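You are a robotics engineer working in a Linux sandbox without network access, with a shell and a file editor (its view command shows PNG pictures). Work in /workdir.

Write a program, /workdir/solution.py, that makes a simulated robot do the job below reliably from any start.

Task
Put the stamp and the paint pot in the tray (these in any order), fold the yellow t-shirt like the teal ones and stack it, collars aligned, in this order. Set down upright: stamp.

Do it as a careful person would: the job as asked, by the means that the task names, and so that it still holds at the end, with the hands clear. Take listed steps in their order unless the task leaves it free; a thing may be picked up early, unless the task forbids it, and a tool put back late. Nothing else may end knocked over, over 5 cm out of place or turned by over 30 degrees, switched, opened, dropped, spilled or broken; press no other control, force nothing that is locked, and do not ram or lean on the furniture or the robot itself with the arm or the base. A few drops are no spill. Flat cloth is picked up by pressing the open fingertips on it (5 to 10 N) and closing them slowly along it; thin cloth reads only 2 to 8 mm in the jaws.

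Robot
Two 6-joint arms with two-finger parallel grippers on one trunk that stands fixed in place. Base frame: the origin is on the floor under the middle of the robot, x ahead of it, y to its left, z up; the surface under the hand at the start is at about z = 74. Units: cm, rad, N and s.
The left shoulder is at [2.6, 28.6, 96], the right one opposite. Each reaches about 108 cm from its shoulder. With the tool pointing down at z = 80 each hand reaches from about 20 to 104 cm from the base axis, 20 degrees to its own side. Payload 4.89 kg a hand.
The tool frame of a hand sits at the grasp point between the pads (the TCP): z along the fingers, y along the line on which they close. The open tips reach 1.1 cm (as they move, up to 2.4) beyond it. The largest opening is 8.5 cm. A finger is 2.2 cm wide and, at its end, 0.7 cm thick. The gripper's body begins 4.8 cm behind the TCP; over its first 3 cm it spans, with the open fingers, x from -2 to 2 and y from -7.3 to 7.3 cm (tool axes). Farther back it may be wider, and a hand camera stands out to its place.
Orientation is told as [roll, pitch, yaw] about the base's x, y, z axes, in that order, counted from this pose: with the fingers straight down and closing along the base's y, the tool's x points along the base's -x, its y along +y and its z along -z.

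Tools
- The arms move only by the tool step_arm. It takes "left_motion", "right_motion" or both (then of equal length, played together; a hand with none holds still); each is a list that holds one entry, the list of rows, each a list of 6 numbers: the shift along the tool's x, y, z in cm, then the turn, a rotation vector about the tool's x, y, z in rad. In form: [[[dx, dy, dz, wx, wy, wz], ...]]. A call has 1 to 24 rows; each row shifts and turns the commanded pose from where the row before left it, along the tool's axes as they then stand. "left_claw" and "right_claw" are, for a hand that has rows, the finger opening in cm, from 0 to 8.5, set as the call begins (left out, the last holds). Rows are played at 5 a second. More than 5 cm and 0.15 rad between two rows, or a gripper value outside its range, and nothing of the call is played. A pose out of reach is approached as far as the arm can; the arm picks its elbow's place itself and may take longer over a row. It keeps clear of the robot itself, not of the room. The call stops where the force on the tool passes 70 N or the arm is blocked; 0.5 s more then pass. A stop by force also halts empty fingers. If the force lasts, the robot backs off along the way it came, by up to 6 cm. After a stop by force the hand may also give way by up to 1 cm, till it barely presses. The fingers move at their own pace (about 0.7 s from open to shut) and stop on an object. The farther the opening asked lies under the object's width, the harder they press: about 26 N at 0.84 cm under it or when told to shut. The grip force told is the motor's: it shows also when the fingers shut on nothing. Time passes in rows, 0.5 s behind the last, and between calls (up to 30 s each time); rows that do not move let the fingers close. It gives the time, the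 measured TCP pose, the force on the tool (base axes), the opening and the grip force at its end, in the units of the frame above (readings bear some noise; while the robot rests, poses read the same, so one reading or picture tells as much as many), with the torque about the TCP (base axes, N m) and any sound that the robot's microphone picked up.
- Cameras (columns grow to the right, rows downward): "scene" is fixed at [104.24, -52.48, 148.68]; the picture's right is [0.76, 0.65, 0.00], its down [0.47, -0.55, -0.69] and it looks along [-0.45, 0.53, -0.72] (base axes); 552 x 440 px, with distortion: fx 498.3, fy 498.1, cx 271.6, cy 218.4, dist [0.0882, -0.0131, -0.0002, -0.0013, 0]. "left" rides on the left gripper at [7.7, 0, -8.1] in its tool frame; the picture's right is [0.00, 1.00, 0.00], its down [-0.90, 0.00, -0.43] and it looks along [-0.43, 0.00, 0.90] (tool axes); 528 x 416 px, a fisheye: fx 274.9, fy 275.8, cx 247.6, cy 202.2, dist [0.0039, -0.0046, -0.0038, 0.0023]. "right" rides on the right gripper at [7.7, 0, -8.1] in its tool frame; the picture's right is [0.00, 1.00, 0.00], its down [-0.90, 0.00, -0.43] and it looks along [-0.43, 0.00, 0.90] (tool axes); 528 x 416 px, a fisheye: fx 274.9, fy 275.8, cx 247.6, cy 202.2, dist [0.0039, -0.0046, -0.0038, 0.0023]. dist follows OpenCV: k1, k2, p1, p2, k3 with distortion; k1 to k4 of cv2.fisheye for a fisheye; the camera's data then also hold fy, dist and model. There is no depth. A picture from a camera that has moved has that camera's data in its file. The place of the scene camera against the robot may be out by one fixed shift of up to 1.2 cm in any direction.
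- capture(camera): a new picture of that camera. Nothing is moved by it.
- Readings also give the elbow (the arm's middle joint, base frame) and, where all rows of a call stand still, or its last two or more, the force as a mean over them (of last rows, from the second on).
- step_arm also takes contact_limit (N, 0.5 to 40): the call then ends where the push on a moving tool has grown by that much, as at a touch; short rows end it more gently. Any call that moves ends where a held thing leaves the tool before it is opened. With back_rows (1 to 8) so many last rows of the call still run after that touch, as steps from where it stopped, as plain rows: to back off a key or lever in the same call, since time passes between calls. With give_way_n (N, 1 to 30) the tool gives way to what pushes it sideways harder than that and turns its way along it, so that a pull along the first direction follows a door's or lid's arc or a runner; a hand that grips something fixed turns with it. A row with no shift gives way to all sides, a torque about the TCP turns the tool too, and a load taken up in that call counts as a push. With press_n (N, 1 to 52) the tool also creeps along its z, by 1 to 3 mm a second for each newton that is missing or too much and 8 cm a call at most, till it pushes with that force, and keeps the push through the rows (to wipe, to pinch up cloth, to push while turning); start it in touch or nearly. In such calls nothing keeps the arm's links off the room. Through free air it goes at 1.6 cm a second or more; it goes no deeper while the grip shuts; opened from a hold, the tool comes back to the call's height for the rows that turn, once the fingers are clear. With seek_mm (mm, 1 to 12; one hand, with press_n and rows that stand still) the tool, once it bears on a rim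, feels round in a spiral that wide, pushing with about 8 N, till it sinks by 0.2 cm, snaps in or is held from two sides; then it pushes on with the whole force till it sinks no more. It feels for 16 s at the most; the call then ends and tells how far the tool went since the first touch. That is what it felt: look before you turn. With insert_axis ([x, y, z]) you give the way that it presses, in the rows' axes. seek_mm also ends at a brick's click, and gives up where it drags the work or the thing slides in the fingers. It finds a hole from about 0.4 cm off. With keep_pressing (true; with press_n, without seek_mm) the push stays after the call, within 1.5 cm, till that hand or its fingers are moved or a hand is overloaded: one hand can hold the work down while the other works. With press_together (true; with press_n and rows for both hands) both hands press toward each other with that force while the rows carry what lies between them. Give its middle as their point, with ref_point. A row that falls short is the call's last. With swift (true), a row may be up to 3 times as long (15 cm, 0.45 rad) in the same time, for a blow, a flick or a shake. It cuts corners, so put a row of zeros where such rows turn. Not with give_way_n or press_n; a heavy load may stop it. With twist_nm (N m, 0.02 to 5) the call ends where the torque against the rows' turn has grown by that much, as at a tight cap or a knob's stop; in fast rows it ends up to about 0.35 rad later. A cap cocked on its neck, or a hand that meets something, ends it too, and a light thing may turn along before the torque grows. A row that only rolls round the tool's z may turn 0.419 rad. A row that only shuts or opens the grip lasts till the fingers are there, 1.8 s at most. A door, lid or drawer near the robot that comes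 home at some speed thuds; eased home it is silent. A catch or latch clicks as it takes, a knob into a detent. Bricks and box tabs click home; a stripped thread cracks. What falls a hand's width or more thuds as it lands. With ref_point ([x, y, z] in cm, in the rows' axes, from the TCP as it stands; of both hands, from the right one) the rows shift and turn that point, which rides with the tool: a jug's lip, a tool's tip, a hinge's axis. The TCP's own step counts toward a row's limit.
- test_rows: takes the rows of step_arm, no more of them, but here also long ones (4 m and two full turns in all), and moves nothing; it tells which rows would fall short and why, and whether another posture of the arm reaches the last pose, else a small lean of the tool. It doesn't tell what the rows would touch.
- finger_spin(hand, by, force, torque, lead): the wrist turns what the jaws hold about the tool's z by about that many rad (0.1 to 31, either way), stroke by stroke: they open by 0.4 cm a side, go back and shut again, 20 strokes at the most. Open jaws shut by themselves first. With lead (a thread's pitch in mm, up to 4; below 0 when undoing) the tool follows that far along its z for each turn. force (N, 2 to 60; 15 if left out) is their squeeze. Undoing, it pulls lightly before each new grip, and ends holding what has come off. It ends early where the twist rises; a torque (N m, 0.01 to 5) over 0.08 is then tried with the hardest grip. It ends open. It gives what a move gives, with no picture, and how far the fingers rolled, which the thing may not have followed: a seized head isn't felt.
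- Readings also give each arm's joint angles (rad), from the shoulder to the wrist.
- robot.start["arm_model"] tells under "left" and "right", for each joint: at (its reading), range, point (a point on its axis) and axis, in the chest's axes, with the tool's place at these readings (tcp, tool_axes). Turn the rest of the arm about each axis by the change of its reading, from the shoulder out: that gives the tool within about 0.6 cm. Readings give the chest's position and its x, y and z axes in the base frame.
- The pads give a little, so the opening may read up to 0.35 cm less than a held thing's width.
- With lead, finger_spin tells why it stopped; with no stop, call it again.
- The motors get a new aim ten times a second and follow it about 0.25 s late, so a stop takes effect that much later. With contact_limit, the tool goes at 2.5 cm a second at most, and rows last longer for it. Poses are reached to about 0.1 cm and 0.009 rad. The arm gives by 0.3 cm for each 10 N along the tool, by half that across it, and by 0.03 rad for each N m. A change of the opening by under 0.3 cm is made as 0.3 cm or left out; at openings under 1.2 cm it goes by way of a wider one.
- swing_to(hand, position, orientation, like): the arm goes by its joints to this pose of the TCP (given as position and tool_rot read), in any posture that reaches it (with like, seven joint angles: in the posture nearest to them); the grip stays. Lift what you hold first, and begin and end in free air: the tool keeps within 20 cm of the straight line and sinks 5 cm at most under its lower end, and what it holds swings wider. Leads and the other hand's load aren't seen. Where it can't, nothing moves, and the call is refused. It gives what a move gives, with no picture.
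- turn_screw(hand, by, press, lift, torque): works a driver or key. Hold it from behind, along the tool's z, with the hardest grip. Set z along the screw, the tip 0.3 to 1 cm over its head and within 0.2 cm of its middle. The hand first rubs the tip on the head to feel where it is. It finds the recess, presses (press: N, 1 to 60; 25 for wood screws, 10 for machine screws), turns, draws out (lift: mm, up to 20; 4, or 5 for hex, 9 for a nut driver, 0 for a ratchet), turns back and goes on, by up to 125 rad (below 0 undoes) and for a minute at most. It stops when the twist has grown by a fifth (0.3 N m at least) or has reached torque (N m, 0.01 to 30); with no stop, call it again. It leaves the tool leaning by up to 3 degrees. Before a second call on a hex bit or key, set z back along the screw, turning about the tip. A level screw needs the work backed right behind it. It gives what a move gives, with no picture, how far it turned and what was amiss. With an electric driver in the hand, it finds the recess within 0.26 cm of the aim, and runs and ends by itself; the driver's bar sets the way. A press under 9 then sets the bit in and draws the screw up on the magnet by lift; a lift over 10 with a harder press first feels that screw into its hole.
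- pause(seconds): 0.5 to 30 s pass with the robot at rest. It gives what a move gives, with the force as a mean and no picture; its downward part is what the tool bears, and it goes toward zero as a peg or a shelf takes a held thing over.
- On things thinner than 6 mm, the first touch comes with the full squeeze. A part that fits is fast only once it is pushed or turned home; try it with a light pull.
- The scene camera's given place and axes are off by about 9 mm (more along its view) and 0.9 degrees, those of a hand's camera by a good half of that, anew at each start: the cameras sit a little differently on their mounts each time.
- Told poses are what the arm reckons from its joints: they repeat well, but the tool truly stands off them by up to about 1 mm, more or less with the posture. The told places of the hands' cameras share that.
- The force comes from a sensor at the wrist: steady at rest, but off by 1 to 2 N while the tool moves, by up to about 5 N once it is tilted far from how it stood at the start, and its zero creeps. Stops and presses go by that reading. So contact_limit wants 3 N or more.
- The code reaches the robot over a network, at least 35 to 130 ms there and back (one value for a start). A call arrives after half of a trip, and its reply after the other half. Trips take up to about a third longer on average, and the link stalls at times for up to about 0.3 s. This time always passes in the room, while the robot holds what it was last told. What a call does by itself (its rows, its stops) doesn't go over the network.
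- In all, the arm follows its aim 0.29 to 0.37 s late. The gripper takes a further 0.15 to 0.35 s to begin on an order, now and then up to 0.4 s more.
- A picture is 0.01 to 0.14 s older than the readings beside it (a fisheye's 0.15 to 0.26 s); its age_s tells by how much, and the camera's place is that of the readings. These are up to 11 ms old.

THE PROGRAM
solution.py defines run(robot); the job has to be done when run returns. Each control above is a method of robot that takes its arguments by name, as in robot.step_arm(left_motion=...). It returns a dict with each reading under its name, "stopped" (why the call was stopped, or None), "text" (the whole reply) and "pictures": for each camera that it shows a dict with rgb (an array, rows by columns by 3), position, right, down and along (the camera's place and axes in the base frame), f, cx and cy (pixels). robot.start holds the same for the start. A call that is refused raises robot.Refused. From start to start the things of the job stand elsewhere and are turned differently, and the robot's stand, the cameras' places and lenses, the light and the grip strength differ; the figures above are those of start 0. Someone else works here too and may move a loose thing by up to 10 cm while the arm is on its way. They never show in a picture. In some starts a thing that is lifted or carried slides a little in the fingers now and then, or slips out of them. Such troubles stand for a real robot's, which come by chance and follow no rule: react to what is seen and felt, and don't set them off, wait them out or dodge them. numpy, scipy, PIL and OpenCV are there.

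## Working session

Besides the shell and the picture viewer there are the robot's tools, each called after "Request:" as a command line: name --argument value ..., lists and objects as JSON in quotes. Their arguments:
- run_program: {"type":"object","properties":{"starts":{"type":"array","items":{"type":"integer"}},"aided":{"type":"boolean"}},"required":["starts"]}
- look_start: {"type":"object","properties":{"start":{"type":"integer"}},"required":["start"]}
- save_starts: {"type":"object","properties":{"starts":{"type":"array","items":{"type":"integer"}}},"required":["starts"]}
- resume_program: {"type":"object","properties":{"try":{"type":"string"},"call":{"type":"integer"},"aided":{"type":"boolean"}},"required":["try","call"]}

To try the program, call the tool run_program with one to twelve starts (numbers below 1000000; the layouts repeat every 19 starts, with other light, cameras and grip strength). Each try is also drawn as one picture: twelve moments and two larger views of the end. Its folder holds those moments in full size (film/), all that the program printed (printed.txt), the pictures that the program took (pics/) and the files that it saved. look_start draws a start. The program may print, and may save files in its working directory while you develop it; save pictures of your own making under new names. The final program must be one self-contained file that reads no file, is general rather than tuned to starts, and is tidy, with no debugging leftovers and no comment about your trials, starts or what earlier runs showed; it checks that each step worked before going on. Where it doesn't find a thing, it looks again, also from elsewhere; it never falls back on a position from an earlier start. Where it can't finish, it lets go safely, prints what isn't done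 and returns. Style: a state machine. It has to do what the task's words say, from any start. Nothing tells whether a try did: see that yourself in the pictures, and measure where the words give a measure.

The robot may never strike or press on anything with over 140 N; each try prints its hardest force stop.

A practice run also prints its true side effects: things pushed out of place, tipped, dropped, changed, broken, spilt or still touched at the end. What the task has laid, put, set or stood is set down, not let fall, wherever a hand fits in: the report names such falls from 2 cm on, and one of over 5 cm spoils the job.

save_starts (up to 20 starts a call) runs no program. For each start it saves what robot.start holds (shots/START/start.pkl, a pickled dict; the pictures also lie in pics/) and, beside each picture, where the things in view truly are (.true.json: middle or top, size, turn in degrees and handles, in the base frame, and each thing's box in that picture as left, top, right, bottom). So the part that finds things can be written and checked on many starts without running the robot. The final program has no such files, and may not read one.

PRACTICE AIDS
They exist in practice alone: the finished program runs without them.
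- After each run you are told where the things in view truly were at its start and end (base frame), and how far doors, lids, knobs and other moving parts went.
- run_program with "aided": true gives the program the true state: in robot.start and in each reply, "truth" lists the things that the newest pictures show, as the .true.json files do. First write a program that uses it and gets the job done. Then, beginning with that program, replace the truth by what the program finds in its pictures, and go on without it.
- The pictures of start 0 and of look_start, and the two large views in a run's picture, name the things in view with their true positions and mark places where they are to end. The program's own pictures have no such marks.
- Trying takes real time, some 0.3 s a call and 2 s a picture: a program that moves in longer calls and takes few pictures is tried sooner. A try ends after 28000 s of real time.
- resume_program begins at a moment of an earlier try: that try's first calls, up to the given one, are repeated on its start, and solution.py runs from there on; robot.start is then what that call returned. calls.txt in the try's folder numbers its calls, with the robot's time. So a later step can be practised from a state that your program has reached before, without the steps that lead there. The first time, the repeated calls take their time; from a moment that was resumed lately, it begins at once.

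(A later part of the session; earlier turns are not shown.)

```bash
cd /workdir && sed -n 400,810p src/6_job.py
```

```text
            self.see_tray()
            return "make_room"
        most = tray.min() - ROOM
        self.middle = np.clip(0.0, least, most) if least < most else (least + most) / 2
        return "gather"

    # ------------------------------------------------------------ handling cloth

    def pinch_pose(self, hand, grip, heading, lean, opening):
        """The pose over a grip, turned or shifted inward if a finger would come down on the tray or the pile's rim."""
        changes = product(np.arange(0, 3.3, 0.8), (0, 0.5, -0.5, 1.0, -1.0, 1.5, -1.5))
        for shift, swing in sorted(changes, key=lambda change: change[0] + abs(change[1])):
            place = grip.place + shift * grip.inward
            on_pile = self.pile.outside(place) < 0
            point = at(place, (PILE_TOP if on_pile else TABLE) + PINCH_HEIGHT)
            pose = level_pose(hand, point, easy_heading(hand, heading + swing) if swing else heading, lean)
            if pose is None:
                continue
            fingers = Box(place, heading_of(pose.axes), (2.2, opening + 1.8)).corners()
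            from_pile, margin = self.pile.outside(fingers), 1.3 + 4 * length(pose.axes[:2, 2])
            off_rim = from_pile.max() < 0 if on_pile else from_pile.min() > margin
            if off_rim and self.tray.outside(fingers).min() > 0.7:
                return pose
        raise Setback(f"the {hand} hand cannot get at the cloth at {grip.place.round()}")

    def pinch(self, grips, headings, opening=4.0):
        """Pinch cloth with these hands; one that comes up empty tries again farther in."""
        arms, leans = self.arms, dict.fromkeys(HANDS, 0.0)
        places = {hand: grips[hand].place if hand in grips else arms.aim[hand].point[:2] for hand in HANDS}
        near, clearance, arm = crossing(places)
        staggered = abs(places["left"][0] - places["right"][0]) > 6
        if staggered and clearance < 17 and (len(grips) == 2 or arms.holds(OTHER[near])):
            headings, leans[near] = {**headings, near: arm - 1.15 * SIDE[near]}, 0.4
        for attempt in range(3):
            poses = {hand: self.pinch_pose(hand, Grip(place + 0.8 * attempt * inward, inward), headings[hand],
                                           leans[hand], opening + attempt / 2)
                     for hand, (place, inward) in grips.items()}
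            if attempt:
                arms.stay(grips, opening + attempt / 2)
                arms.move({hand: [arms.aim[hand].point + 3 * UP, Pose(pose.point + 3 * UP, pose.axes), pose]
                           for hand, pose in poses.items()})
            else:
                self.travel({hand: eased(pose) for hand, pose in poses.items()}, opening)
            arms.stay(grips, rows=3, press_n=7)
            arms.stay(grips, 0, press_n=7)
            grips = {hand: grip for hand, grip in grips.items() if not arms.pinches(hand)}
            if not grips:
                return
        raise Setback("the fingers do not get hold of the cloth")

    def carry(self, ways, **options):
        """Move hands of which some hold cloth, and see that they still do."""
        holding = [hand for hand in HANDS if self.arms.pinches(hand)]
        self.arms.move(ways, **options)
        if not all(map(self.arms.pinches, holding)):
            raise Setback("the cloth slipped out")

    def release(self, brushes, opening=3.0):
        """Open the fingers and brush on a little, which flattens the ridge that they pinched up."""
        self.arms.stay(brushes, opening)
        ways = {}
        for hand, brush in brushes.items():
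            point, axes = self.arms.aim[hand]
            ways[hand] = [within_reach(hand, point + at(brush, 0.6) - back * axes[:, 2], axes) for back in (0, 4)]
        self.arms.move(ways, step=2)

    def shift_shirt(self):
        """Take the shirt by its middle, off the pile if it lies there, and lay it down between pile and tray."""
        cloth = self.see_cloth((self.edge + 24, (self.middle + self.pile.origin[1]) / 2), z=TABLE + 3)
        grip = cloth.grip(partial(cloth.grid.read, cloth.depth))
        if grip is None:
            raise Setback("no part of the shirt is within reach")
        hand = "left" if grip.place[1] > 0 else "right"
        self.pinch({hand: grip}, {hand: 0.0})
        self.carry({hand: [free_pose(hand, self.arms.aim[hand].point + 12 * UP)]})
        self.middle = np.clip((self.pile.corners()[:, 1].max() + self.tray.corners()[:, 1].min()) / 2, 0, 15)
        self.let_go()
        return "make_room"

    def gather(self):
        """Take a tip of the shirt, then twice the tip that trails farthest from it, and lay it out."""
        cloth = self.see_cloth((self.edge + 24, self.middle - 6), z=TABLE + 1.5)
        centre = cloth.points.mean(0)

        def merit(places):
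            reachable = places[:, 0] < np.array([max(farthest(hand, y) for hand in HANDS) - 3 for y in places[:, 1]])
            crowding = np.maximum(0, 7 - np.minimum(self.pile.outside(places), self.tray.outside(places)))
            return np.where(reachable, length(places - centre) - 2 * crowding, -np.inf)

        grip = cloth.grip(merit, 1.6)
        if grip is None:
            raise Setback("no part of the shirt is within reach")
        hand = "left" if grip.place[1] > 0 else "right"
        self.pinch({hand: grip}, {hand: 0.0})
        self.take_trailing_tip(OTHER[hand])
        self.arms.stay([hand], 6.0)
        self.take_trailing_tip(hand)
        self.tips = None
        return self.lay_out({hand: 0.0 for hand in HANDS})

    def take_trailing_tip(self, hand):
        """Let the shirt hang from the other hand, draw it out over the table, and pinch the tip that trails."""
        holder = OTHER[hand]
        foot = np.array([self.edge + 11, self.middle])
        way = [at((self.arms.aim[holder].point[:2] + foot) / 2, TABLE + 28), at(foot, TABLE + 56)]
        for aside, height in ((16, 22), (22, 12)):
            above = foot + (22, aside * SIDE[holder])
            self.carry({holder: [free_pose(holder, point) for point in (*way, at(above, TABLE + height))],
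                        hand: [self.parking(hand, self.middle + 6 * SIDE[hand])]})
            cloth = Cloth(self.look(hand, foot + (0, 8 * SIDE[hand]), 15, 42), self.table, CLOTH_LEVEL)
            grip = cloth.grip(lambda p: np.where((p - above) @ (foot - above) > 0, length(p - above), -np.inf), 1.4)
            if grip and can_hold({holder: above, hand: grip.place}):
                return self.pinch({hand: grip}, {hand: 0.0})
            way = []
        raise Setback("no tip of the shirt trails far enough from the hand")

    def lay_out(self, headings):
        """Hang the shirt from both hands, stretch it, and draw it over the table's edge till it lies."""
        arms, edge = self.arms, self.edge
        span = length(np.subtract(*TIPS[list(self.tips)])) if self.tips else 58
        half = min(length(arms.aim["left"].point - arms.aim["right"].point) / 2 - 1.5, span / 2 - 3.5, 21)

        def abreast(stations, half):
            return {hand: [free_pose(hand, (x, self.middle + SIDE[hand] * half, z), headings[hand])
                           for x, z in stations] for hand in HANDS}

        start = np.mean([arms.aim[hand].point[0] for hand in HANDS])
        ways = abreast([((start + edge + 12) / 2, TABLE + 26), (edge + 7, TABLE + 50)], half)
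        self.carry({hand: [arms.aim[hand].point - 4 * arms.aim[hand].axes[:, 2], *ways[hand]] for hand in HANDS})
        self.carry({hand: [arms.aim[hand].point + (0, SIDE[hand] * (span / 2 + 1 - half), 0)] for hand in HANDS},
                   step=1, contact_limit=3)
        half = (arms.aim["left"].point[1] - arms.aim["right"].point[1]) / 2 - 0.9
        reach = min(farthest(hand, self.middle + SIDE[hand] * half) for hand in HANDS)
        if self.tips == BY_HEM:
            end = min(reach - 3, edge + SHIRT_LENGTH + 2)
        elif self.tips == BY_SLEEVES:
            end = min(reach - 1, edge + 43)
        else:  # a tip that is let go here is to be taken again
            end = min(reach - 1, np.clip(reach - 5, edge + 34, edge + 39))
        beside = [(end, self.middle + side * half) for side in (1, -1)]
        low = TABLE + (3.3 if min(self.pile.outside(beside).min(), self.tray.outside(beside).min()) > 3.5 else 6.5)
        self.carry(abreast([(edge - 10, TABLE + 46), (edge - 10, TABLE + 14), (edge + 12, TABLE + 9),
                            (end - 1, low + 1.7), (end, low)], half))
        self.laid_from = [arms.aim[hand].point[:2] for hand in HANDS]
        self.release({hand: np.array([1.0, SIDE[hand]]) for hand in HANDS}, 2.5)
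        return "inspect"

    def inspect(self):
        """Recognise how the shirt lies, and choose the two tips that bring it nearest to flat and face down."""
        cloth = self.see_cloth((self.edge + 22, self.middle))
        drape, match = recognise(cloth, *self.laid_from)
        if match < 0.82:
            return "gather"
        drape = drape.right_way_up(cloth, self.tips)
        held = drape.held_tips()
        by_hem = held == dict(zip(BY_HEM, (0, 1)))
        if by_hem and match > 0.86 and cloth.lies_flat():
            self.body, self.side_folds = None, 0
            return "fold_sides"
        grips = drape.grips(cloth)
        choices = [tips for tips in LAYS_TO_GO if set(tips) <= set(grips) and tuple(map(held.get, tips)) != (0, 1)
                   and can_hold({hand: grips[tip].place for hand, tip in zip(HANDS, tips)})]
        if not choices:
            return "gather"
        self.tips = min(choices, key=lambda tips: LAYS_TO_GO[tips] + 0.5 * held.keys().isdisjoint(tips))
        self.grips = {hand: grips[tip] for hand, tip in zip(HANDS, self.tips)}
        return "lay_again"

    def lay_again(self):
        """Pinch the two chosen tips and lay the shirt out from them."""
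        line = bearing(self.grips["left"].place - self.grips["right"].place)
        self.pinch(self.grips, {hand: easy_heading(hand, line) for hand in HANDS})
        swing = wrap(np.pi / 2 - line)
        return self.lay_out({hand: np.clip(wrap(heading_of(pose.axes)) + swing, -1.7, 1.7)
                             for hand, pose in self.arms.aim.items()})

    # ------------------------------------------------------------ folding

    def slide(self, cloth, way):
        """Slide the shirt along its middle line under the open fingertips, pressing as far ahead as they reach."""
        arms, frame = self.arms, self.body
        reach = min(farthest(hand, self.middle + 9 * SIDE[hand]) for hand in HANDS) - 1.5 - frame.origin[0]
        along = min(reach - max(way, 0), SHIRT_LENGTH - 9) if way > 0 else self.edge + 2.5 - way - frame.origin[0]
        sides = dict(zip(HANDS[::-1], cloth.sides(frame, [along])[0]))
        ahead, ways = max(way, 0) * frame.axes[0], {}
        for hand in HANDS:
            place = frame.world((along, SIDE[hand] * max(8, abs(sides[hand]) - 4)))
            farther_end = level_pose(hand, at(place + ahead, TABLE + PINCH_HEIGHT), frame.angle)
            if farther_end is None:
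                raise Setback("the shirt is out of reach")
            ways[hand] = [Pose(at(place, TABLE + PINCH_HEIGHT), farther_end.axes)]
        self.travel(ways, 3.0)
        arms.stay(HANDS, rows=5, press_n=7)
        arms.move({hand: [arms.aim[hand].point + at(way * frame.axes[0], -0.1)] for hand in HANDS}, step=1)
        arms.move({hand: [arms.aim[hand].point - 3 * arms.aim[hand].axes[:, 2]] for hand in HANDS}, 4.0, step=1)

    def fold_in(self, hand, grip, landing):
        """Turn the cloth at a grip inward, and lay it down at the distance `landing` from the shirt's middle line."""
        frame = self.body
        along, across = frame.local(grip.place) * (1, SIDE[hand])
        distance = across - landing
        goal = frame.world((along - 0.03 * distance, SIDE[hand] * landing))
        goal[0] = min(goal[0], farthest(hand, goal[1]) + 1)
        self.pinch({hand: grip}, {hand: frame.angle})
        start = self.arms.aim[hand]
        way = arc(start.point + 0.5 * UP, at(goal, TABLE + 3.5), min(0.35 * distance + 1.5, 9.0))
        self.carry({hand: [free_pose(hand, point, heading_of(start.axes)) for point in way]}, step=3)
        self.release({hand: -SIDE[hand] * frame.axes[1]})

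    def fold_sides(self):
        """Narrow the shirt to the pile's width, sleeves first, sliding it to where each fold can be made."""
        cloth = self.see_cloth((self.edge + 25, self.middle))
        frame = self.body = cloth.from_hem(self.body or cloth.body_frame(WAIST))
        crease = FOLDED[1] / 2 - 0.2
        self.side_folds += 1
        if self.side_folds > 11:
            raise Setback("the sides of the shirt do not stay folded")
        sleeves = cloth.flaps(frame, -9, 21, crease, 0.0)
        corners = cloth.flaps(frame, 38, 60, crease, 0.35)
        overhang = self.edge - frame.origin[0]
        reach = min(farthest(hand, self.middle + 17 * SIDE[hand]) for hand in HANDS)
        spare = reach + 3.5 - frame.origin[0] - SHIRT_LENGTH
        too_far = max((x - min(farthest(hand, y), farthest(hand, frame.world((45, SIDE[hand] * HEM_LANDING))[1]) + 2.5)
                       for hand, ((x, y), _) in corners.items()), default=0)

        def out(grip):
            return abs(frame.local(grip.place)[1])

        if sleeves and min(overhang - 2, spare) > 2:
            self.slide(cloth, min(overhang + 1.5, spare))
        elif not sleeves and too_far > 0.5:
            self.slide(cloth, -too_far - 2)
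        elif sleeves:
            for hand, grip in sleeves.items():
                self.fold_in(hand, grip, min(2 * crease + 0.5 - out(grip), crease - 2.75))
        elif corners:
            hand = max(corners, key=lambda hand: out(corners[hand]))
            self.fold_in(hand, corners[hand], HEM_LANDING)
        elif overhang > 0.5:
            self.slide(cloth, min(overhang + 1.5, 14))
        else:
            return "fold_half"
        return "fold_sides"

    def fold_half(self):
        """Take the strip by its shoulders, draw it taut, and lay the shoulders over on the hem.
        They go low at first, so that the sleeves cannot swing open."""
        arms = self.arms
        cloth = self.see_cloth((self.edge + 25, self.middle))
        frame = cloth.body_frame(np.arange(8, 44, 2.0))
        headings = {hand: frame.angle - SIDE[hand] * np.pi / 2 for hand in HANDS}
        local = frame.local(cloth.points)
        collar = np.percentile(local[:, 0], 0.3)
        creases = cloth.sides(frame, collar + np.arange(4, 7.1, 1.0)).mean(0)
        half = min(np.ptp(creases), FOLDED[1]) / 2 - SHOULDER_INSET
        grips = {}
        for hand in HANDS:
            across = creases.mean() + half * SIDE[hand]
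            rim = np.percentile(local[np.abs(local[:, 1] - across) < 1, 0], 0.5)
            grips[hand] = Grip(frame.world((max(rim + 1.3, self.edge + 2.4 - frame.origin[0]), across)), frame.axes[0])
        self.pinch(grips, headings, 3.9)
        drawn = Frame(frame.world((self.edge + 28 - SHIRT_LENGTH - frame.origin[0], 0)), frame.angle)
        starts = {hand: drawn.world((frame.local(arms.aim[hand].point[:2])[0] + 1.7, (half + 0.5) * SIDE[hand]))
                  for hand in HANDS}
        landing = SHIRT_LENGTH + 1.3 * collar + 3.0 - np.mean([drawn.local(start)[0] for start in starts.values()])

        def way_over(hand, strip, height):
            end = strip.world((landing, (half + 0.5) * SIDE[hand]))
            return [free_pose(hand, point, headings[hand])
                    for point in arc(at(starts[hand], TABLE + 4.5), at(end, TABLE + 4.3), height, 8)]

        self.carry({hand: [arms.aim[hand].point + at(-2 * frame.axes[0], 2), at(starts[hand], TABLE + 4.5),
                           *way_over(hand, drawn, 6.5)[:4]] for hand in HANDS}, step=3.5, rest=2)
        stations = np.arange(35, 44.1, 1.5)
        sides = [Cloth(self.view(hand), self.table, CLOTH_LEVEL).sides(drawn, stations)[:, i]
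                 for i, hand in enumerate(HANDS[::-1])]
        drift = np.clip(np.mean(sides), -4, 4)  # uneven grips let the drawn strip swing aside
        print("   drift", np.round(sides, 1).tolist(), cloth.sides(frame, stations).T.round(1).tolist())  #DEV
        strip = Frame(drawn.world((0, -0.1 * drift)), drawn.angle + drift / 36)
        self.carry({hand: way_over(hand, strip, 10.0)[4:] for hand in HANDS}, step=3.5)
        self.release({hand: 3 * strip.axes[0] for hand in HANDS})
        return "check_packet"

    # ------------------------------------------------------------ stacking

    def see_packet(self, centre, surface, angle):
        """Measure the folded shirt; tells whether it is neat, print up and of the pile's size."""
        cloth = self.see_cloth(centre, 18, 45, surface + 1.5)
        if not cloth.face_up or Box.around(cloth.points).size.max() > 33:
            self.packet = None
            return False
        packet, stray = cloth.packet(angle)
        along, across = packet.local(cloth.print.mean(0))
        roundness = np.sqrt(np.linalg.eigvalsh(np.cov(cloth.print.T))[0]) / PRINT_SPREAD  # wrinkles narrow the print
        faults = (np.abs(packet.size - FOLDED).max() / 1.9, stray / 1.3, (1 - cloth.area / packet.size.prod()) / 0.05,
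                  abs(across) / 1.5, (PRINT[0] - (packet.size[0] / 2 - along)) / 1.8, (1 - roundness) / 0.15)
        print("   packet", packet.origin, packet.size, round(np.degrees(packet.angle)), "size/stray/fill/centre/collar", np.round(faults, 2).tolist())  #DEV
        # the more often it has been folded, and once it has passed, the less it takes to pass
        leeway = max(1.0, 0.7 + 0.1 * self.visits["fold_half"]) + 0.15 * (self.packet is not None)
        self.packet = packet if max(faults) < leeway else None
        return self.packet is not None

    def check_packet(self):
        return "fetch_pile" if self.see_packet((self.edge + 17, self.middle), TABLE, 0.0) else "make_room"

    def fetch_pile(self):
        """Push the pile toward the middle till both hands reach it."""
        pile = self.see_pile()
        goal = self.pile_in_reach()
        print("   pile", pile.origin, np.degrees(pile.angle).round(), "goal", goal.origin, np.degrees(goal.angle).round())  #DEV
        if length(goal.origin - pile.origin) < 0.5:
            return "stack"
        self.pile_home = self.pile_home or pile
        self.push_pile(goal)
        return "fetch_pile"

    def scoop(self, hands, surface, inset):
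        """Press down astride the folded shirt's sides, and gather all its layers between the fingers."""
        arms, packet = self.arms, self.packet
        place = np.array([HOLD - packet.size[0] / 2, packet.size[1] / 2 - inset])
        for lean in np.arange(0, 0.66, 0.05):
            poses = {hand: side_hold(hand, packet, place * (1, SIDE[hand]), surface - TABLE + 1.5, lean, 0.25)
                     for hand in HANDS}
            if all(reaches(hand, *pose) for hand, pose in poses.items()):
                break
        self.travel({hand: eased(poses[hand]) for hand in hands}, 4.1 + inset)
        arms.stay(hands, rows=3, press_n=7)
        arms.move({hand: [arms.aim[hand].point - at(SIDE[hand] * packet.axes[1], 0)] for hand in hands}, 2.4,
                  step=0.25, press_n=7)
        arms.stay(hands, rows=3, press_n=7)
        arms.stay(hands, 0, press_n=7)

    def stack(self):
        """Scoop up both sides of the folded shirt below its shoulders, and unroll it on the pile, fold first."""
        arms, pile = self.arms, self.pile
        on_pile = pile.outside(self.packet.origin) < 0
        surface = PILE_TOP if on_pile else TABLE
        if not self.see_packet(self.packet.origin, surface, self.packet.angle):
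            return "shift_shirt" if on_pile else "make_room"
        packet = self.packet
        self.scoop(HANDS, surface, 0.9)
        thin = [hand for hand in HANDS if arms.gap(hand) < 0.56]
        if thin:  # the top layer was missed
            self.release({hand: SIDE[hand] * 1.5 * packet.axes[1] for hand in thin}, 2.5)
            self.scoop(thin, surface, 1.7)
        if not all(map(arms.pinches, HANDS)):
            raise Setback("the fingers do not get hold of the folded shirt")
        places = {hand: packet.local((point + FINGERTIPS * axes[:, 2])[:2]) for hand, (point, axes) in arms.aim.items()}
        self.carry({hand: [side_hold(hand, frame, places[hand] + (forward, 0), height)
                           for frame, way in ((packet, LIFT), (pile, UNROLL)) for forward, height in way]
                    for hand in HANDS}, step=3)
        arms.stay(HANDS, 2.5)
        arms.move({hand: [arms.aim[hand].point + at(aside * SIDE[hand] * pile.axes[1], up)
                          for aside, up in ((2, 0.3), (3, 4))] for hand in HANDS}, step=1.5)
        return "check_stack"

    def check_stack(self):
        """Measure the shirt against the pile's edges."""
        pile = self.pile
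        if not self.see_packet(pile.origin, PILE_TOP, pile.angle):
            return "shift_shirt"
        packet = self.packet
        misses = pile.local(packet.corners()) - pile.local(pile.corners())
        print("   misses", misses.round(1).tolist())  #DEV
        if np.abs(misses).max() > 2.2:
            return "stack"
        self.stacked = True
        if self.pile_home is not None:  # from here on the pile is known by the shirt on it
            self.pile_home = Frame(self.pile_home.world(pile.local(packet.origin)), self.pile_home.angle)
        return "return_tray"

    # ------------------------------------------------------------ putting things back

    def return_tray(self):
        """Push the tray back to where it stood."""
        self.shirt_left = True
        if self.tray_home is not None:
            shift = self.tray_home - self.see_tray().origin
            if length(shift) > 2.5:
                way = max([*self.tray.axes, *-self.tray.axes], key=lambda axis: axis @ shift)
                self.push_tray(way * (way @ shift))
                return "return_tray"
        self.tray_home = None
        return "return_pile"

    def return_pile(self):
        """Push the pile back to where it stood."""
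        home, pile = self.pile_home, self.pile
        if home is not None:
            if self.stacked:
                seen = Box.around(self.see_cloth(pile.origin, 19, 46, PILE_TOP + 1.5).points, pile.angle)
                self.pile = pile = Box(seen.origin, seen.angle, pile.size)
            else:
                pile = self.see_pile()
            print("   pile", pile.origin, np.degrees(pile.angle).round(), "home", home.origin, np.degrees(home.angle).round())  #DEV
            shift = home.origin - pile.origin
            if length(shift) > 2.2 or abs(wrap(home.angle - pile.angle)) > 0.3:
                self.push_pile(home)
                return "return_pile"
        self.pile_home = None
        return "check_tray"


def run(robot):
    Job(robot).run()
```

```bash
cd /workdir && cat src/4_shirt.py; cat /tmp/dr.py; ls runs | tail -30
```

```text
# ---------------------------------------------------------------- recognising the shirt

# The flat shirt seen from its back, as (distance from the collar, distance from the middle line).
HALF_OUTLINE = np.array([(1.2, 0), (0, 5.7), (5.2, 17.2), (12.5, 25), (19.5, 20), (18.5, 16.9), (47.3, 17.2)])
OUTLINE = np.vstack([HALF_OUTLINE, HALF_OUTLINE[:0:-1] * (1, -1)])
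SHIRT_LENGTH = HALF_OUTLINE[-1, 0]
PRINT = np.array([16.0, 0.0])
PRINT_SPREAD = 2.95  # the standard deviation of its flowers, in any direction
FOLDED = np.array([24.2, 21.5])  # such a shirt as it lies on the pile
WAIST = np.arange(29, 43, 2.0)  # stations at which only the body's sides show
# Its four tips in their order round it, two of the sleeves and two of the hem, and the way out at each.
TIPS = np.array([(12.5, 25), (12.5, -25), (47.3, -17.2), (47.3, 17.2)])
TIP_WAYS = np.array([(0.1, 1), (0.1, -1), (0.707, -0.707), (0.707, 0.707)])
# Laid out from BY_HEM (the tips in the left and the right hand), the shirt is flat and face down.
# From any other two tips it takes so many more lays, since the arms cannot cross.
BY_HEM, BY_SLEEVES = (3, 2), (0, 1)
LAYS_TO_GO = {BY_HEM: 0, BY_SLEEVES: 1, (0, 2): 2, (3, 1): 2, (1, 2): 3, (2, 1): 3, (0, 3): 3, (3, 0): 3,
              (2, 0): 4, (1, 3): 4, (1, 0): 5, (2, 3): 5}
Grip = namedtuple("Grip", "place inward")  # a place to pinch, and the way from there into the cloth


class Cloth:
    """The yellow shirt as one picture shows it on the level plane at z."""

    def __init__(self, view, table, z):
        self.grid = grid = Grid(table.corners().min(0) - (6, 0), table.corners().max(0), 0.2)
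        self.seen = view.sees(grid, z)
        yellow = grid.smooth(view.plan("yellow", grid, z), cv2.MORPH_OPEN, 0.4)
        self.mask = largest(grid.smooth(yellow, cv2.MORPH_CLOSE, 0.6))
        self.points = grid.xy[self.mask]
        self.area = len(self.points) * grid.step ** 2
        self.depth = grid.depth(self.mask)
        self.on_table = table.outside(grid.xy) < -1.6
        self.print = grid.xy[print_cells(view, grid, z, self.mask)]
        self.face_up = len(self.print) * grid.step ** 2 > 9
        self.whole = not (grid.smooth(self.mask, cv2.MORPH_DILATE, 0.8) & self.on_table & ~self.seen).any()

    def grip(self, merit, inset=1.3):
        """The place on the table, far enough within the outline, that has the highest merit."""
        places = self.grid.xy[(self.depth >= inset) & self.on_table]
        merits = merit(places) if len(places) else np.array([-np.inf])
        if merits.max() == -np.inf:
            return None
        place = places[merits > merits.max() - 0.15].mean(0)
        return Grip(place, unit(self.points[length(self.points - place) < 5].mean(0) - place))

    def corner(self, near, outward, radius=7.0):
        """The grip that lies farthest outward within a radius of a point."""
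        return self.grip(lambda p: np.where(length(p - near) < radius, p @ outward, -np.inf))

    def sides(self, frame, stations):
        """The right and the left edge at stations along a frame's axis."""
        local = frame.local(self.points)
        bands = [local[np.abs(local[:, 0] - station) < 0.6, 1] for station in stations]
        if min(map(len, bands)) == 0:
            raise Setback("the shirt does not lie as expected")
        return np.array([(band.min(), band.max()) for band in bands])

    def body_frame(self, stations):
        """The frame of a shirt that lies hem away: along its middle line, counted from the collar."""
        frame = Frame((self.points[:, 0].max() - SHIRT_LENGTH, self.points[:, 1].mean()), 0.0)
        for _ in range(2):
            slope, offset = np.polyfit(stations, self.sides(frame, stations).mean(1), 1)
            frame = self.from_hem(Frame(frame.world((0, offset)), frame.angle + np.arctan(slope)))
        return frame

    def from_hem(self, frame):
        """The frame, shifted along its axis to begin a shirt's length before the hem."""
        hem = np.percentile(frame.local(self.points)[:, 0], 98) + 0.4
        return Frame(frame.world((hem - SHIRT_LENGTH, 0)), frame.angle)

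    def lies_flat(self):
        """Whether a shirt that lies hem away has its full width and length, and both sleeves out."""
        frame = self.body_frame(WAIST)
        widths = np.diff(self.sides(frame, WAIST))
        along, across = frame.local(self.points).T
        armpits = [along[(side * across > 19) & (along < 32)].max(initial=-9) for side in (1, -1)]
        print("   flat", widths.min().round(1), widths.max().round(1), np.round(armpits, 1), np.degrees(frame.angle).round())  #DEV
        return widths.min() > 31.5 and widths.max() < 36.5 and min(armpits) > 14 and np.mean(armpits) < 22.5

    def flaps(self, frame, start, end, crease, slant):
        """By hand, grips on what sticks out beyond the creases in a stretch of the shirt that is too wide."""
        along, across = frame.local(self.points).T
        across = across[(along > start) & (along < end)]
        if len(across) == 0:
            raise Setback("the shirt does not lie as expected")

        def merit(side, places):
            local = frame.local(places)
            return np.where((local[:, 0] > start) & (local[:, 0] < end), local @ (slant, side), -np.inf)

        wide = [hand for hand in HANDS
                if (SIDE[hand] * across).max() > crease + 1.2 and np.ptp(across) > 2 * crease + 2.4]
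        return {hand: grip for hand in wide if (grip := self.grip(partial(merit, SIDE[hand]), 1.15))}

    def packet(self, near):
        """The box of the folded shirt, squared to its sides and its fold, and how far these stray from it."""
        stations = np.arange(-8, 8.1, 1.0)
        frame = Box.around(self.points, near)
        for _ in range(2):
            fold = self.sides(Frame(frame.origin, frame.angle + np.pi / 2), stations)[:, 1]
            slopes = np.polyfit(stations, np.c_[self.sides(frame, stations), fold], 1)[0]
            frame = Frame(frame.origin, frame.angle + slopes.mean())
        sides = self.sides(frame, np.arange(-10, 8.1, 1.0))
        fold = -self.sides(Frame(frame.origin, frame.angle + np.pi / 2), stations)[:, 1]
        low = np.array([np.median(fold), np.median(sides[:, 0])])
        high = np.array([np.percentile(frame.local(self.points)[:, 0], 99.5), np.median(sides[:, 1])])
        box = Box(frame.world((low + high) / 2), frame.angle, high - low)
        dent = np.abs(np.r_[fold - low[0], sides[:, 0] - low[1], sides[:, 1] - high[1]]).max()
        return box, max(box.outside(self.points).max(), 0.6 * dent)


def spaced(polygon, step):
    """Points round a polygon, its corners among them."""
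    edges = zip(polygon, np.roll(polygon, -1, axis=0))
    return np.vstack([np.linspace(a, b, max(1, round(length(b - a) / step)), endpoint=False) for a, b in edges])


class Drape:
    """The shirt, doubled along the line between two held points of its outline and laid out in a frame."""

    RIM = spaced(OUTLINE, 1.5)

    def __init__(self, left, right, frame):
        self.held, self.frame = np.array([left, right]), frame
        self.crease = Frame((left + right) / 2, bearing(right - left) - np.pi / 2)

    def place(self, points):
        local = self.crease.local(points)
        return self.frame.world(np.stack([np.abs(local[..., 0]), local[..., 1]], -1))

    def halves(self):
        local = self.crease.local(self.RIM)
        return [self.frame.world(np.c_[np.maximum(sign * local[:, 0], 0), local[:, 1]]) for sign in (1, -1)]

    def overlap(self, point):
        """How far within the other half a point of the shirt comes to lie; below zero if it is clear of it."""
        opposite = self.crease.world(self.crease.local(point) * (-1, 1))
        return cv2.pointPolygonTest(OUTLINE.astype(np.float32), tuple(map(float, opposite)), True)

    def right_way_up(self, cloth, tips):
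        """This drape or its twin with the other face up: as the print tells, or else the tips that were held."""
        shows_print = (self.frame.local(cloth.print)[:, 0] > 3).sum() * cloth.grid.step ** 2 > 1.0
        if tips is not None and not shows_print and self.overlap(PRINT) > -3:
            keep = self.held[:, 1] @ TIPS[list(tips), 1] > 0
        else:
            keep = shows_print == (self.crease.local(PRINT)[0] < 0)
        return self if keep else Drape(*self.held * (1, -1), self.frame)

    def held_tips(self):
        """For each tip by which the shirt was held, or nearly so, the number of that hand."""
        distances = length(TIPS[:, None] - self.held)
        return {tip: row.argmin() for tip, row in enumerate(distances)
                if row.min() < (11.5 if tip in BY_SLEEVES else 7.5)}

    def grips(self, cloth):
        """Grips on the tips that lie on the table with no other cloth."""
        found = {tip: cloth.corner(self.place(self.held[hand]), np.array([-0.5, 1.74 * hand - 0.87]) @ self.frame.axes)
                 for tip, hand in self.held_tips().items()}
        for tip, (point, way) in enumerate(zip(TIPS, TIP_WAYS)):
            if tip in found or self.overlap(point - 1.5 * way) > -1.0:
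                continue
            place = self.place(point)
            outward = unit(self.place(point + way) - place)
            grip = cloth.corner(place, outward)
            if grip is None and tip in BY_SLEEVES:
                grip = cloth.corner(place, outward, 10.0)
            if grip is None or any(length(grip.place - other.place) < 9 for other in found.values() if other):
                continue
            overhangs = tip in BY_SLEEVES and not cloth.grid.read(cloth.on_table, grip.place + outward)
            if overhangs or cloth.grid.read(cloth.depth, grip.place + 2.5 * outward) < 0.5:
                found[tip] = grip
        return {tip: grip for tip, grip in found.items() if grip}


def recognise(cloth, left, right):
    """The drape that best explains the cloth laid down from these two places, and how well it does."""
    middle = (left + right) / 2
    grid = Grid(middle - (58, 42), middle + (10, 42), 0.7)
    usable = cloth.grid.read(cloth.seen & cloth.on_table, grid.xy)
    shown = cloth.grid.read(cloth.mask, grid.xy) & usable

    def drape(pair, shift):
        return Drape(*pair, Frame(middle + (2, 0) + shift[:2], bearing(right - left) - np.pi / 2 + shift[2] / 30))

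    def mismatch(shift, pair):
        model = drape(pair, shift)
        shape = grid.fill(*model.halves()) & usable
        astray = max(0, length(model.place(PRINT) - cloth.print.mean(0)) - 6) if len(cloth.print) > 50 else 0
        return 1 - np.count_nonzero(shape & shown) / max(1, np.count_nonzero(shape | shown)) + 0.01 * astray

    holds = spaced(OUTLINE, 3.5)
    pairs = [(a, b) for a in holds for b in holds
             if a[1] + b[1] >= 0 and -5 < length(a - b) - length(left - right) < 8]
    pairs.sort(key=lambda pair: mismatch(np.zeros(3), pair))
    simplex = np.vstack([np.zeros(3), 1.5 * np.eye(3)])
    fits = [(minimize(mismatch, np.zeros(3), (pair,), "Nelder-Mead",
                      options=dict(initial_simplex=simplex, maxfev=50)), pair) for pair in pairs[:36]]
    if not fits:
        raise Setback("the shirt was not held by two far points")
    fit, pair = min(fits, key=lambda entry: entry[0].fun)
    return drape(pair, fit.x), 1 - fit.fun


import sys,glob,pickle,re,numpy as np
for run in sys.argv[1:]:
    log=open(run+'/log.txt').read(); vs=sorted(glob.glob(run+'/v*.pkl')); out=[]; last=None
    segs=log.split(' == ')[1:]
    for i,seg in enumerate(segs):
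        if not seg.startswith(('check_tray','put_away')): continue
        n=int(seg.split()[1][1:]); err=[l.split(': ',1)[1][:28].replace('the ','') for l in seg.split('\n')[1:] if l and not l.startswith(' ') and ': ' in l and not l.startswith(('Not','letting'))]
        if seg.startswith('check_tray'):
            v=[x for x in vs if int(x[-7:-4])>n]
            if not v: continue
            T={t['name']:t for t in pickle.load(open(v[0],'rb'))[3]}
            s=' '.join(f"{k[0]}({T[k]['centre'][0]:.0f},{T[k]['centre'][1]:.0f}){'t%d'%T[k]['tilt'] if T[k].get('tilt') else ''}" for k in('stamp','paint pot') if k in T)
            s=f'[{s}]' if s!=last else ''; last=s[1:-1] or last
            o=(f'@{n}' if s else '')+s+('?' if err else '')
        else:
            e=pickle.load(open(run+f'/st{n:03d}_put_away.pkl','rb'))['job']['errand'][2]; sg=e[1][2]
            o=f"{e[0][1][0].upper()}{'' if sg[1] is None else 'ly%d'%np.degrees(sg[1])}~{sg[2]:.2f}"+('!'+err[0].replace(' ','_')[-16:] if err else '')
        if o and not (out and out[-1]==o): out.append(o)
    print(run.split('start')[1]+':',' '.join(out)[:560])
049_start93
050_start93
051_start93
052_start93
053_start93
054_start54
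055_start102
055_start103
055_start104
055_start105
055_start106
055_start108
055_start109
055_start110
055_start113
055_start95
055_start98
055_start99
056_start0
056_start11
056_start13
056_start14
056_start15
056_start17
056_start2
056_start3
056_start5
056_start6
056_start8
056_start9
```

```bash
cd /workdir && python3 /tmp/dr.py runs/056_start13 runs/056_start17; sed -n 1,400p runs/056_start17/log.txt | cut -c1-170 | sed -n 30,110p
```

```text
13: @11[s(85,9) p(76,-6)] S~0.93!d_fell_short_of_ @23[s(85,16) p(76,-6)] S~0.93 @33[s(90,32) p(76,-6)] P~0.89!TEST_DROP @45[s(91,32) p(80,24)] P~0.95 @55[s(92,40) p(82,32)] P~0.92 @66[s(94,47) p(84,39)] P~0.92 @77[s(96,54) p(85,46)] P~0.93 @88[s(108,86)t106 p(87,52)]? ?
17: @11[s(74,12) p(86,12)] S~0.95!TEST_DROP @22[s(73,31) p(86,12)] S~0.95 @32[s(72,42) p(86,12)] P~0.92!TEST_DROP @44[s(72,42) p(80,35)] P~0.96 @54[s(72,50) p(80,42)] P~0.95 @65[s(74,57) p(81,50)] P~0.95 @76[s(74,64) p(82,57)] P~0.94 @87[s(74,77)t105 p(84,63)]? ?
  #34 [56 +2.5 r1] l [ 71.1  32.  119.2] F[-0.2 -0.2  0.8] g8.5 r [ 55.9 -34.  106.1] F[-0.6 -0.2  0.5] g8.5 
 == put_away @35 t=56 real 55 
  #36 [60 +3.6 r2] l [85.7 12.3 87.8] F[0.  0.  0.6] g8.5 r [ 55.9 -34.  106.1] F[ 0.1 -0.2  0.3] g8.5 
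  #38 [61 +1.7 r1] l [85.8 12.4 83.8] F[-0.4  0.   0.5] g7.06 
  #39 [64 +3.0 r2] l [85.8 12.4 77.8] F[-0.3  0.1  0.8] g7.06 contact_limit 
  #40 [66 +2.1 r1] l [85.8 12.4 77.9] F[-0.3  0.3  0.8] g4.13 
  #41 [69 +2.3 r3] l [82.8 30.1 82.3] F[ 1.   0.4 -0.8] g4.1 
  #42 [70 +1.6 r1] l [81.5 37.9 82.4] F[ 1.7 -0.5  0.9] g7.57 
put_away: TEST DROP
  #43 [71 +0.9 r1] r [ 55.9 -34.  106.1] F[0.  0.1 0.2] g8.5 
  #44 [74 +3.3 r2] l [ 56.1  34.  105.9] F[ 0.  -0.1  0.5] g7.57 
 == check_tray @44 t=74 real 69 
  #45 [77 +2.9 r2] l [ 71.2  32.1 119.2] F[ 0.1 -0.2  0.5] g8.5 r [ 55.9 -34.  106.1] F[ 0.  -0.2  0.5] g8.5 
 == put_away @46 t=77 real 73 
  #47 [81 +3.3 r2] l [79.9 34.6 87.9] F[ 0.3 -0.5  0.7] g8.5 r [ 55.9 -34.  106.1] F[-0.3  0.   0.5] g8.5 
  #49 [82 +1.7 r1] l [79.9 34.8 83.9] F[ 0.4 -0.2  0.3] g7.06 
  #50 [85 +3.0 r2] l [79.9 34.8 77.9] F[ 0.1 -0.2  0.7] g7.06 contact_limit 
  #51 [91 +5.7 r5] l [79.9 34.8 77.9] F[ 0.1 -0.1  3.1] g4.37 
  #52 [93 +1.8 r2] l [80.7 42.5 81.6] F[ 0.  -0.5 -1.4] g4.33 
  #53 [95 +2.5 r3] l [80.8 42.5 78. ] F[ 0.4 -0.4  0.9] g4.33 contact_limit stopped in row 2 (left hand): the force on the tool changed by as much as was asked; the c
  #54 [97 +1.4 r1] l [80.7 42.4 78. ] F[ 0.3 -0.1  0.3] g6.63 
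 == check_tray @54 t=97 real 90 
  #55 [98 +1.3 r1] l [80.7 42.4 89. ] F[0.4 0.  0.2] g6.63 
  #56 [101 +2.6 r1] l [ 71.   32.1 119.2] F[-0.1 -0.3  0.5] g8.5 r [ 55.9 -34.  106.1] F[0.3 0.  0.3] g8.5 
 == put_away @57 t=101 real 94 
  #58 [104 +3.5 r2] l [80.8 42.2 87.8] F[0.2 0.1 0.6] g8.5 r [ 55.9 -34.  106.1] F[-0.2 -0.2  0.3] g8.5 
  #60 [106 +1.7 r1] l [80.6 42.3 83.8] F[-0.3 -0.1  1. ] g7.06 
  #61 [109 +3.0 r2] l [80.7 42.2 77.8] F[ 0.  -0.2  0.7] g7.06 contact_limit 
  #62 [115 +5.7 r5] l [80.7 42.3 77.9] F[0.1 0.  3.3] g4.33 
  #63 [116 +1.8 r2] l [81.6 49.8 81.5] F[-0.2 -0.3 -1.6] g4.33 
  #64 [119 +2.5 r2] l [81.7 49.8 78. ] F[ 0.2 -0.3  1.1] g4.33 contact_limit stopped in row 2 (left hand): the force on the tool changed by as much as was asked; the c
  #65 [120 +1.3 r1] l [81.6 49.8 78. ] F[ 0.3 -0.1  0.5] g6.63 
 == check_tray @65 t=120 real 110 
  #66 [121 +1.2 r1] l [81.6 49.8 89. ] F[ 0.2 -0.1  0.1] g6.63 
  #67 [124 +2.7 r2] l [ 71.9  39.8 119.3] F[ 0.  -0.1  0.6] g8.5 r [ 55.9 -34.  106.1] F[-0.1  0.1  0.1] g8.5 
 == put_away @68 t=124 real 114 
  #69 [128 +3.5 r2] l [81.7 49.6 87.8] F[-0.1 -0.1  0.9] g8.5 r [ 55.9 -34.  106.1] F[ 0.1 -0.4  0.5] g8.5 
  #71 [129 +1.7 r1] l [81.5 49.5 83.8] F[ 0.1 -0.1  0.5] g7.06 
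  #72 [132 +3.0 r2] l [81.5 49.5 77.8] F[0.  0.  0.8] g7.06 contact_limit 
  #73 [138 +5.7 r4] l [81.5 49.5 77.9] F[ 0.3 -0.1  3.4] g4.37 
  #74 [140 +1.8 r2] l [82.6 57.2 81.5] F[ 0.1 -0.3 -1.7] g4.37 
  #75 [142 +2.5 r3] l [82.6 57.2 77.9] F[-0.1 -0.5  1.3] g4.37 contact_limit stopped in row 2 (left hand): the force on the tool changed by as much as was asked; the c
  #76 [144 +1.2 r1] l [82.6 57.2 77.9] F[0.  0.  0.4] g6.63 
 == check_tray @76 t=144 real 130 
  #77 [145 +1.3 r1] l [82.5 57.2 89. ] F[ 0.2  0.  -0.4] g6.63 
  #78 [147 +2.6 r2] l [ 73.1  47.2 119.2] F[-0.3 -0.4  0.6] g8.5 r [ 55.9 -34.  106.1] F[-0.2 -0.2  0.6] g8.5 
 == put_away @79 t=147 real 135 
  #80 [151 +3.4 r2] l [82.7 57.1 87.8] F[ 0.3 -0.4  0.6] g8.5 r [ 55.9 -34.  106.1] F[0.3 0.2 0.5] g8.5 
  #82 [152 +1.7 r1] l [82.5 57.  83.9] F[-0.3 -0.4  0.4] g7.06 
  #83 [156 +3.0 r2] l [82.5 57.  77.8] F[ 0.1 -0.6  0.2] g7.06 contact_limit 
  #84 [161 +5.7 r5] l [82.5 57.1 77.9] F[-0.3 -0.2  2.7] g4.33 
  #85 [163 +1.8 r2] l [83.5 63.7 81.7] F[ 0.4 -0.7 -1.2] g4.33 
  #86 [166 +2.5 r2] l [83.6 63.7 78. ] F[ 0.6 -0.3  1.1] g4.33 contact_limit stopped in row 2 (left hand): the force on the tool changed by as much as was asked; the c
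  #87 [167 +1.4 r2] l [83.6 63.7 78. ] F[0.2 0.3 1.1] g6.63 
 == check_tray @87 t=167 real 152 
  #88 [168 +1.3 r1] l [83.5 63.7 89. ] F[ 0.2 -0.1  0.2] g6.63 
  #89 [171 +2.6 r2] l [ 73.9  53.7 119.2] F[ 0.  -0.4  0.7] g8.5 r [ 55.9 -34.  106.1] F[ 0.1 -0.1  0.2] g8.5 
  #91 [173 +2.1 r1] l [ 68.3  67.8 121.8] F[ 0.  -0.5  0.8] g8.5 r [ 55.9 -34.  106.1] F[-0.1 -0.3  0.2] g8.5 
  #93 [177 +3.8 r2] l [ 56.1  49.8 105.9] F[ 0.5 -0.2  0.7] g8.5 r [ 62.8  15.9 122.5] F[-0.4 -0.3  0.5] g8.5 
check_tray: the tray, the stamp or the paint pot is not seen
  #95 [180 +3.2 r1] r [ 56.2 -34.  105.8] F[-0.1  0.1 -0.1] g8.5 
  #96 [181 +1.5 r1] l [ 56.2  34.  105.9] F[ 0.4 -0.3  0.8] g8.5 
 == check_tray @96 t=181 real 163 
  #97 [184 +2.4 r1] l [ 74.   53.8 119.3] F[ 0.1 -0.7  0.8] g8.5 r [ 56.2 -34.  105.9] F[ 0.  -0.1  0.4] g8.5 
  #99 [186 +2.1 r1] l [ 68.4  67.8 121.9] F[-0.3 -0.3  0.6] g8.5 r [ 56.2 -34.  105.9] F[ 0.1 -0.2  0.8] g8.5 
  #101 [190 +3.7 r2] l [ 56.   49.8 105.9] F[ 0.  -0.2  0.3] g8.5 r [ 62.9  15.8 122.7] F[-0.1 -0.1  0.5] g8.5 
check_tray: the tray, the stamp or the paint pot is not seen
  #103 [194 +4.0 r2] r [ 56.1 -34.  105.9] F[ 0.5 -0.1  0.7] g8.5 
  #104 [195 +1.5 r1] l [ 55.9  34.  105.9] F[ 0.1 -0.1  0.1] g8.5 
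 == check_tray @104 t=195 real 174 
  #105 [198 +3.3 r2] l [ 73.9  53.7 119.2] F[-0.2 -0.8  0.9] g8.5 r [ 56.2 -33.9 105.9] F[ 0.1 -0.1  0.5] g8.5 
  #107 [200 +2.0 r2] l [ 68.4  67.8 121.9] F[-0.1 -0.5  0.9] g8.5 r [ 56.1 -34.  105.9] F[-0.1 -0.1  0.6] g8.5 
  #109 [204 +3.7 r2] l [ 56.   49.8 106. ] F[ 0.  -0.1  0.8] g8.5 r [ 62.8  15.9 122.7] F[-0.1 -0.2  0.3] g8.5 
check_tray: the tray, the stamp or the paint pot is not seen
  #111 [207 +3.3 r2] r [ 55.8 -34.1 106.1] F[-0.1  0.1  0.8] g8.5 
  #112 [209 +1.5 r1] l [ 56.   33.9 106. ] F[0.4 0.1 0.7] g8.5 
 == check_tray @112 t=209 real 189 
  #113 [211 +2.4 r2] l [ 74.   53.7 119.2] F[ 0.  -0.9  0.9] g8.5 r [ 55.8 -34.1 106.2] F[0.  0.1 0.2] g8.5 
  #115 [213 +2.1 r2] l [ 68.4  67.8 121.9] F[-0.4 -0.9  0.9] g8.5 r [ 55.8 -34.1 106.2] F[ 0.3 -0.1  0.6] g8.5 
  #117 [217 +3.6 r3] l [ 56.   49.7 106.1] F[0.4 0.  0.5] g8.5 r [ 63.   15.7 122.8] F[-0.5 -0.4  0.5] g8.5 
check_tray: the tray, the stamp or the paint pot is not seen
```

```bash
cd /workdir && python3 /tmp/dr.py runs/056_start{0,3,5,9,14,15,11,8,2}; ls runs/056_start5 | head -40; cat /tmp/f2.py; cat dev/ed.py
```

```text
0: @11[s(86,-8) p(77,-4)] P~0.93!TEST_DROP @22[s(86,-8) p(75,10)t92] S~0.94!TEST_DROP @33[s(82,9)t24 p(75,10)t92]
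3: @11[s(71,21) p(82,19)] S~0.94!TEST_DROP @22[s(72,40)t25 p(82,19)] P~0.93!topped:_stopped_ @33[s(72,40)t25 p(82,27)] P~0.91 @43[s(72,40)t25 p(81,42)]
5: @11[s(82,-8) p(91,1)] P~0.89!TEST_DROP @22[s(82,-8) p(76,21)] S~0.92!TEST_DROP @35[s(92,11)t105 p(76,21)]? ?
9: @11[s(70,-1) p(84,-0)] P~0.91!TEST_DROP @22[s(70,-1) p(87,20)t92] Ply-78~0.87 @32[s(70,-1) p(76,15)t92] Ply-87~0.89 @43[s(70,-1) p(75,14)] P~0.94!topped:_stopped_ @55[s(70,-1) p(78,19)] P~0.93 @65[s(70,-1) p(86,32)] S~0.93!TEST_DROP @77[s(75,34)t105 p(86,32)] Sly84~0.58 @89[s(77,13)t105 p(87,32)] Sly104~0.76 @100[s(72,0)t105 p(87,32)] Sly83~0.82 @111[s(75,2) p(87,32)] S~0.94 @122[s(78,32) p(87,32)]
14: @11[s(91,16) p(77,13)] S~0.95!TEST_DROP @22[s(106,24)t105 p(77,13)] Sly80~0.71!_is_out_of_reach Sly79~0.70!_is_out_of_reach Sly80~0.71!_is_out_of_reach Sly80~0.73!_is_out_of_reach Sly81~0.71!_is_out_of_reach Sly79~0.71!_is_out_of_reach Sly80~0.73!_is_out_of_reach Sly81~0.74!_is_out_of_reach Sly79~0.70!_is_out_of_reach Sly84~0.72!_is_out_of_reach Sly80~0.71!_is_out_of_reach Sly79~0.71!_is_out_of_reach
15: @11[s(70,31) p(72,18)] P~0.93!TEST_DROP @22[s(70,31) p(77,19)] P~0.94 @32[s(70,31) p(89,18)] S~0.84!d_fell_short_of_ @44[s(88,29)t105 p(89,18)]? ?
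11: @11[s(92,-7) p(76,-8)] S~0.95!TEST_DROP @22[s(90,-1) p(76,-8)] S~0.95 @32[s(91,12) p(76,-8)] P~0.93!d_fell_short_of_ @45[s(91,12) p(76,-2)] P~0.95 @55[s(91,12) p(82,12)]
8: @11[s(82,0) p(90,11)] P~0.91!TEST_DROP @22[s(82,0) p(82,18)t92] Ply3~0.92 @32[s(82,0) p(71,13)t92] Ply90~0.93 @43[s(82,0) p(71,14)] P~0.93!topped:_stopped_ @55[s(82,0) p(72,22)] P~0.94 @65[s(82,0) p(72,32)] S~0.95!TEST_DROP @77[s(81,22) p(72,32)] S~0.91 @87[s(80,32) p(72,32)]
2: @11[s(72,-4) p(80,1)] P~0.93!TEST_DROP @22[s(72,-4) p(79,13)] P~0.94!t_is_not_between @32[s(72,-4) p(70,9)] P~0.93 @42[s(72,-4) p(81,23)] S~0.94!TEST_DROP @54[s(72,10) p(81,23)] S~0.95 @64[s(71,22) p(81,23)]
calls.txt
film
film.png
log.txt
pics
printed.txt
solution.py
st000_survey.pkl
st011_check_tray.pkl
st013_put_away.pkl
st022_check_tray.pkl
st026_put_away.pkl
st035_check_tray.pkl
st043_check_tray.pkl
st051_check_tray.pkl
st059_check_tray.pkl
st067_check_tray.pkl
st075_check_tray.pkl
st083_check_tray.pkl
st091_check_tray.pkl
st099_check_tray.pkl
st107_check_tray.pkl
st115_check_tray.pkl
st123_check_tray.pkl
st131_check_tray.pkl
st139_check_tray.pkl
v002.pkl
v003.pkl
v005.pkl
v006.pkl
v008.pkl
v009.pkl
v011.pkl
v013.pkl
v015.pkl
v024.pkl
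v026.pkl
v028.pkl
v037.pkl
v039.pkl
import sys,time; sys.argv=['x']; exec(open('/workdir/dev/dry.py').read().split("if __name__")[0])
old=open('/tmp/src_055/3_things.py').read(); exec(old[old.index('def find_tray'):old.index('def print_cells')].replace('find_tray','old_tray'))
E=[];t0=time.time()
for R in sorted(glob.glob('/workdir/runs/055_*')):
    table=_dec(pickle.load(open(sorted(glob.glob(R+'/st*check_tray.pkl'))[0],'rb'))['job'])['table']
    for v in sorted(glob.glob(R+'/v*.pkl'))[:16]:
        p,m,c,t=pickle.load(open(v,'rb'))
        if int(v[-7:-4])<12: continue
        view=View(p,m,c); t=[x for x in t if x['name']=='tray']; a,b=old_tray(view,table),find_tray(view,table)
        if not t:
            if b: print('false',v,b.origin,b.size)
            continue
        f=lambda b:[np.nan]*4 if b is None else [length(b.origin-(t[0].get('top') or t[0]['centre'])[:2]),abs(np.degrees(wrap(b.angle-np.radians(t[0]['yaw']),np.pi/2))),*b.size]
        E.append(f(a)+f(b))
E=np.array(E); print(len(E),np.isnan(E).sum(0),time.time()-t0); print(np.nanpercentile(E,(0,50,90,100),axis=0))
class Ed:
    def __init__(s,p): s.p='/workdir/src/'+p; s.s=open(s.p).read()
    def rep(s,a,b):
        assert s.s.count(a)==1,(s.s.count(a),a); s.s=s.s.replace(a,b); s.save()
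    def span(s,a,b,new):
        i=s.s.index(a); j=s.s.index(b,i); s.s=s.s[:i]+new+s.s[j:]; s.save()
    def save(s): open(s.p,'w').write(s.s)
```

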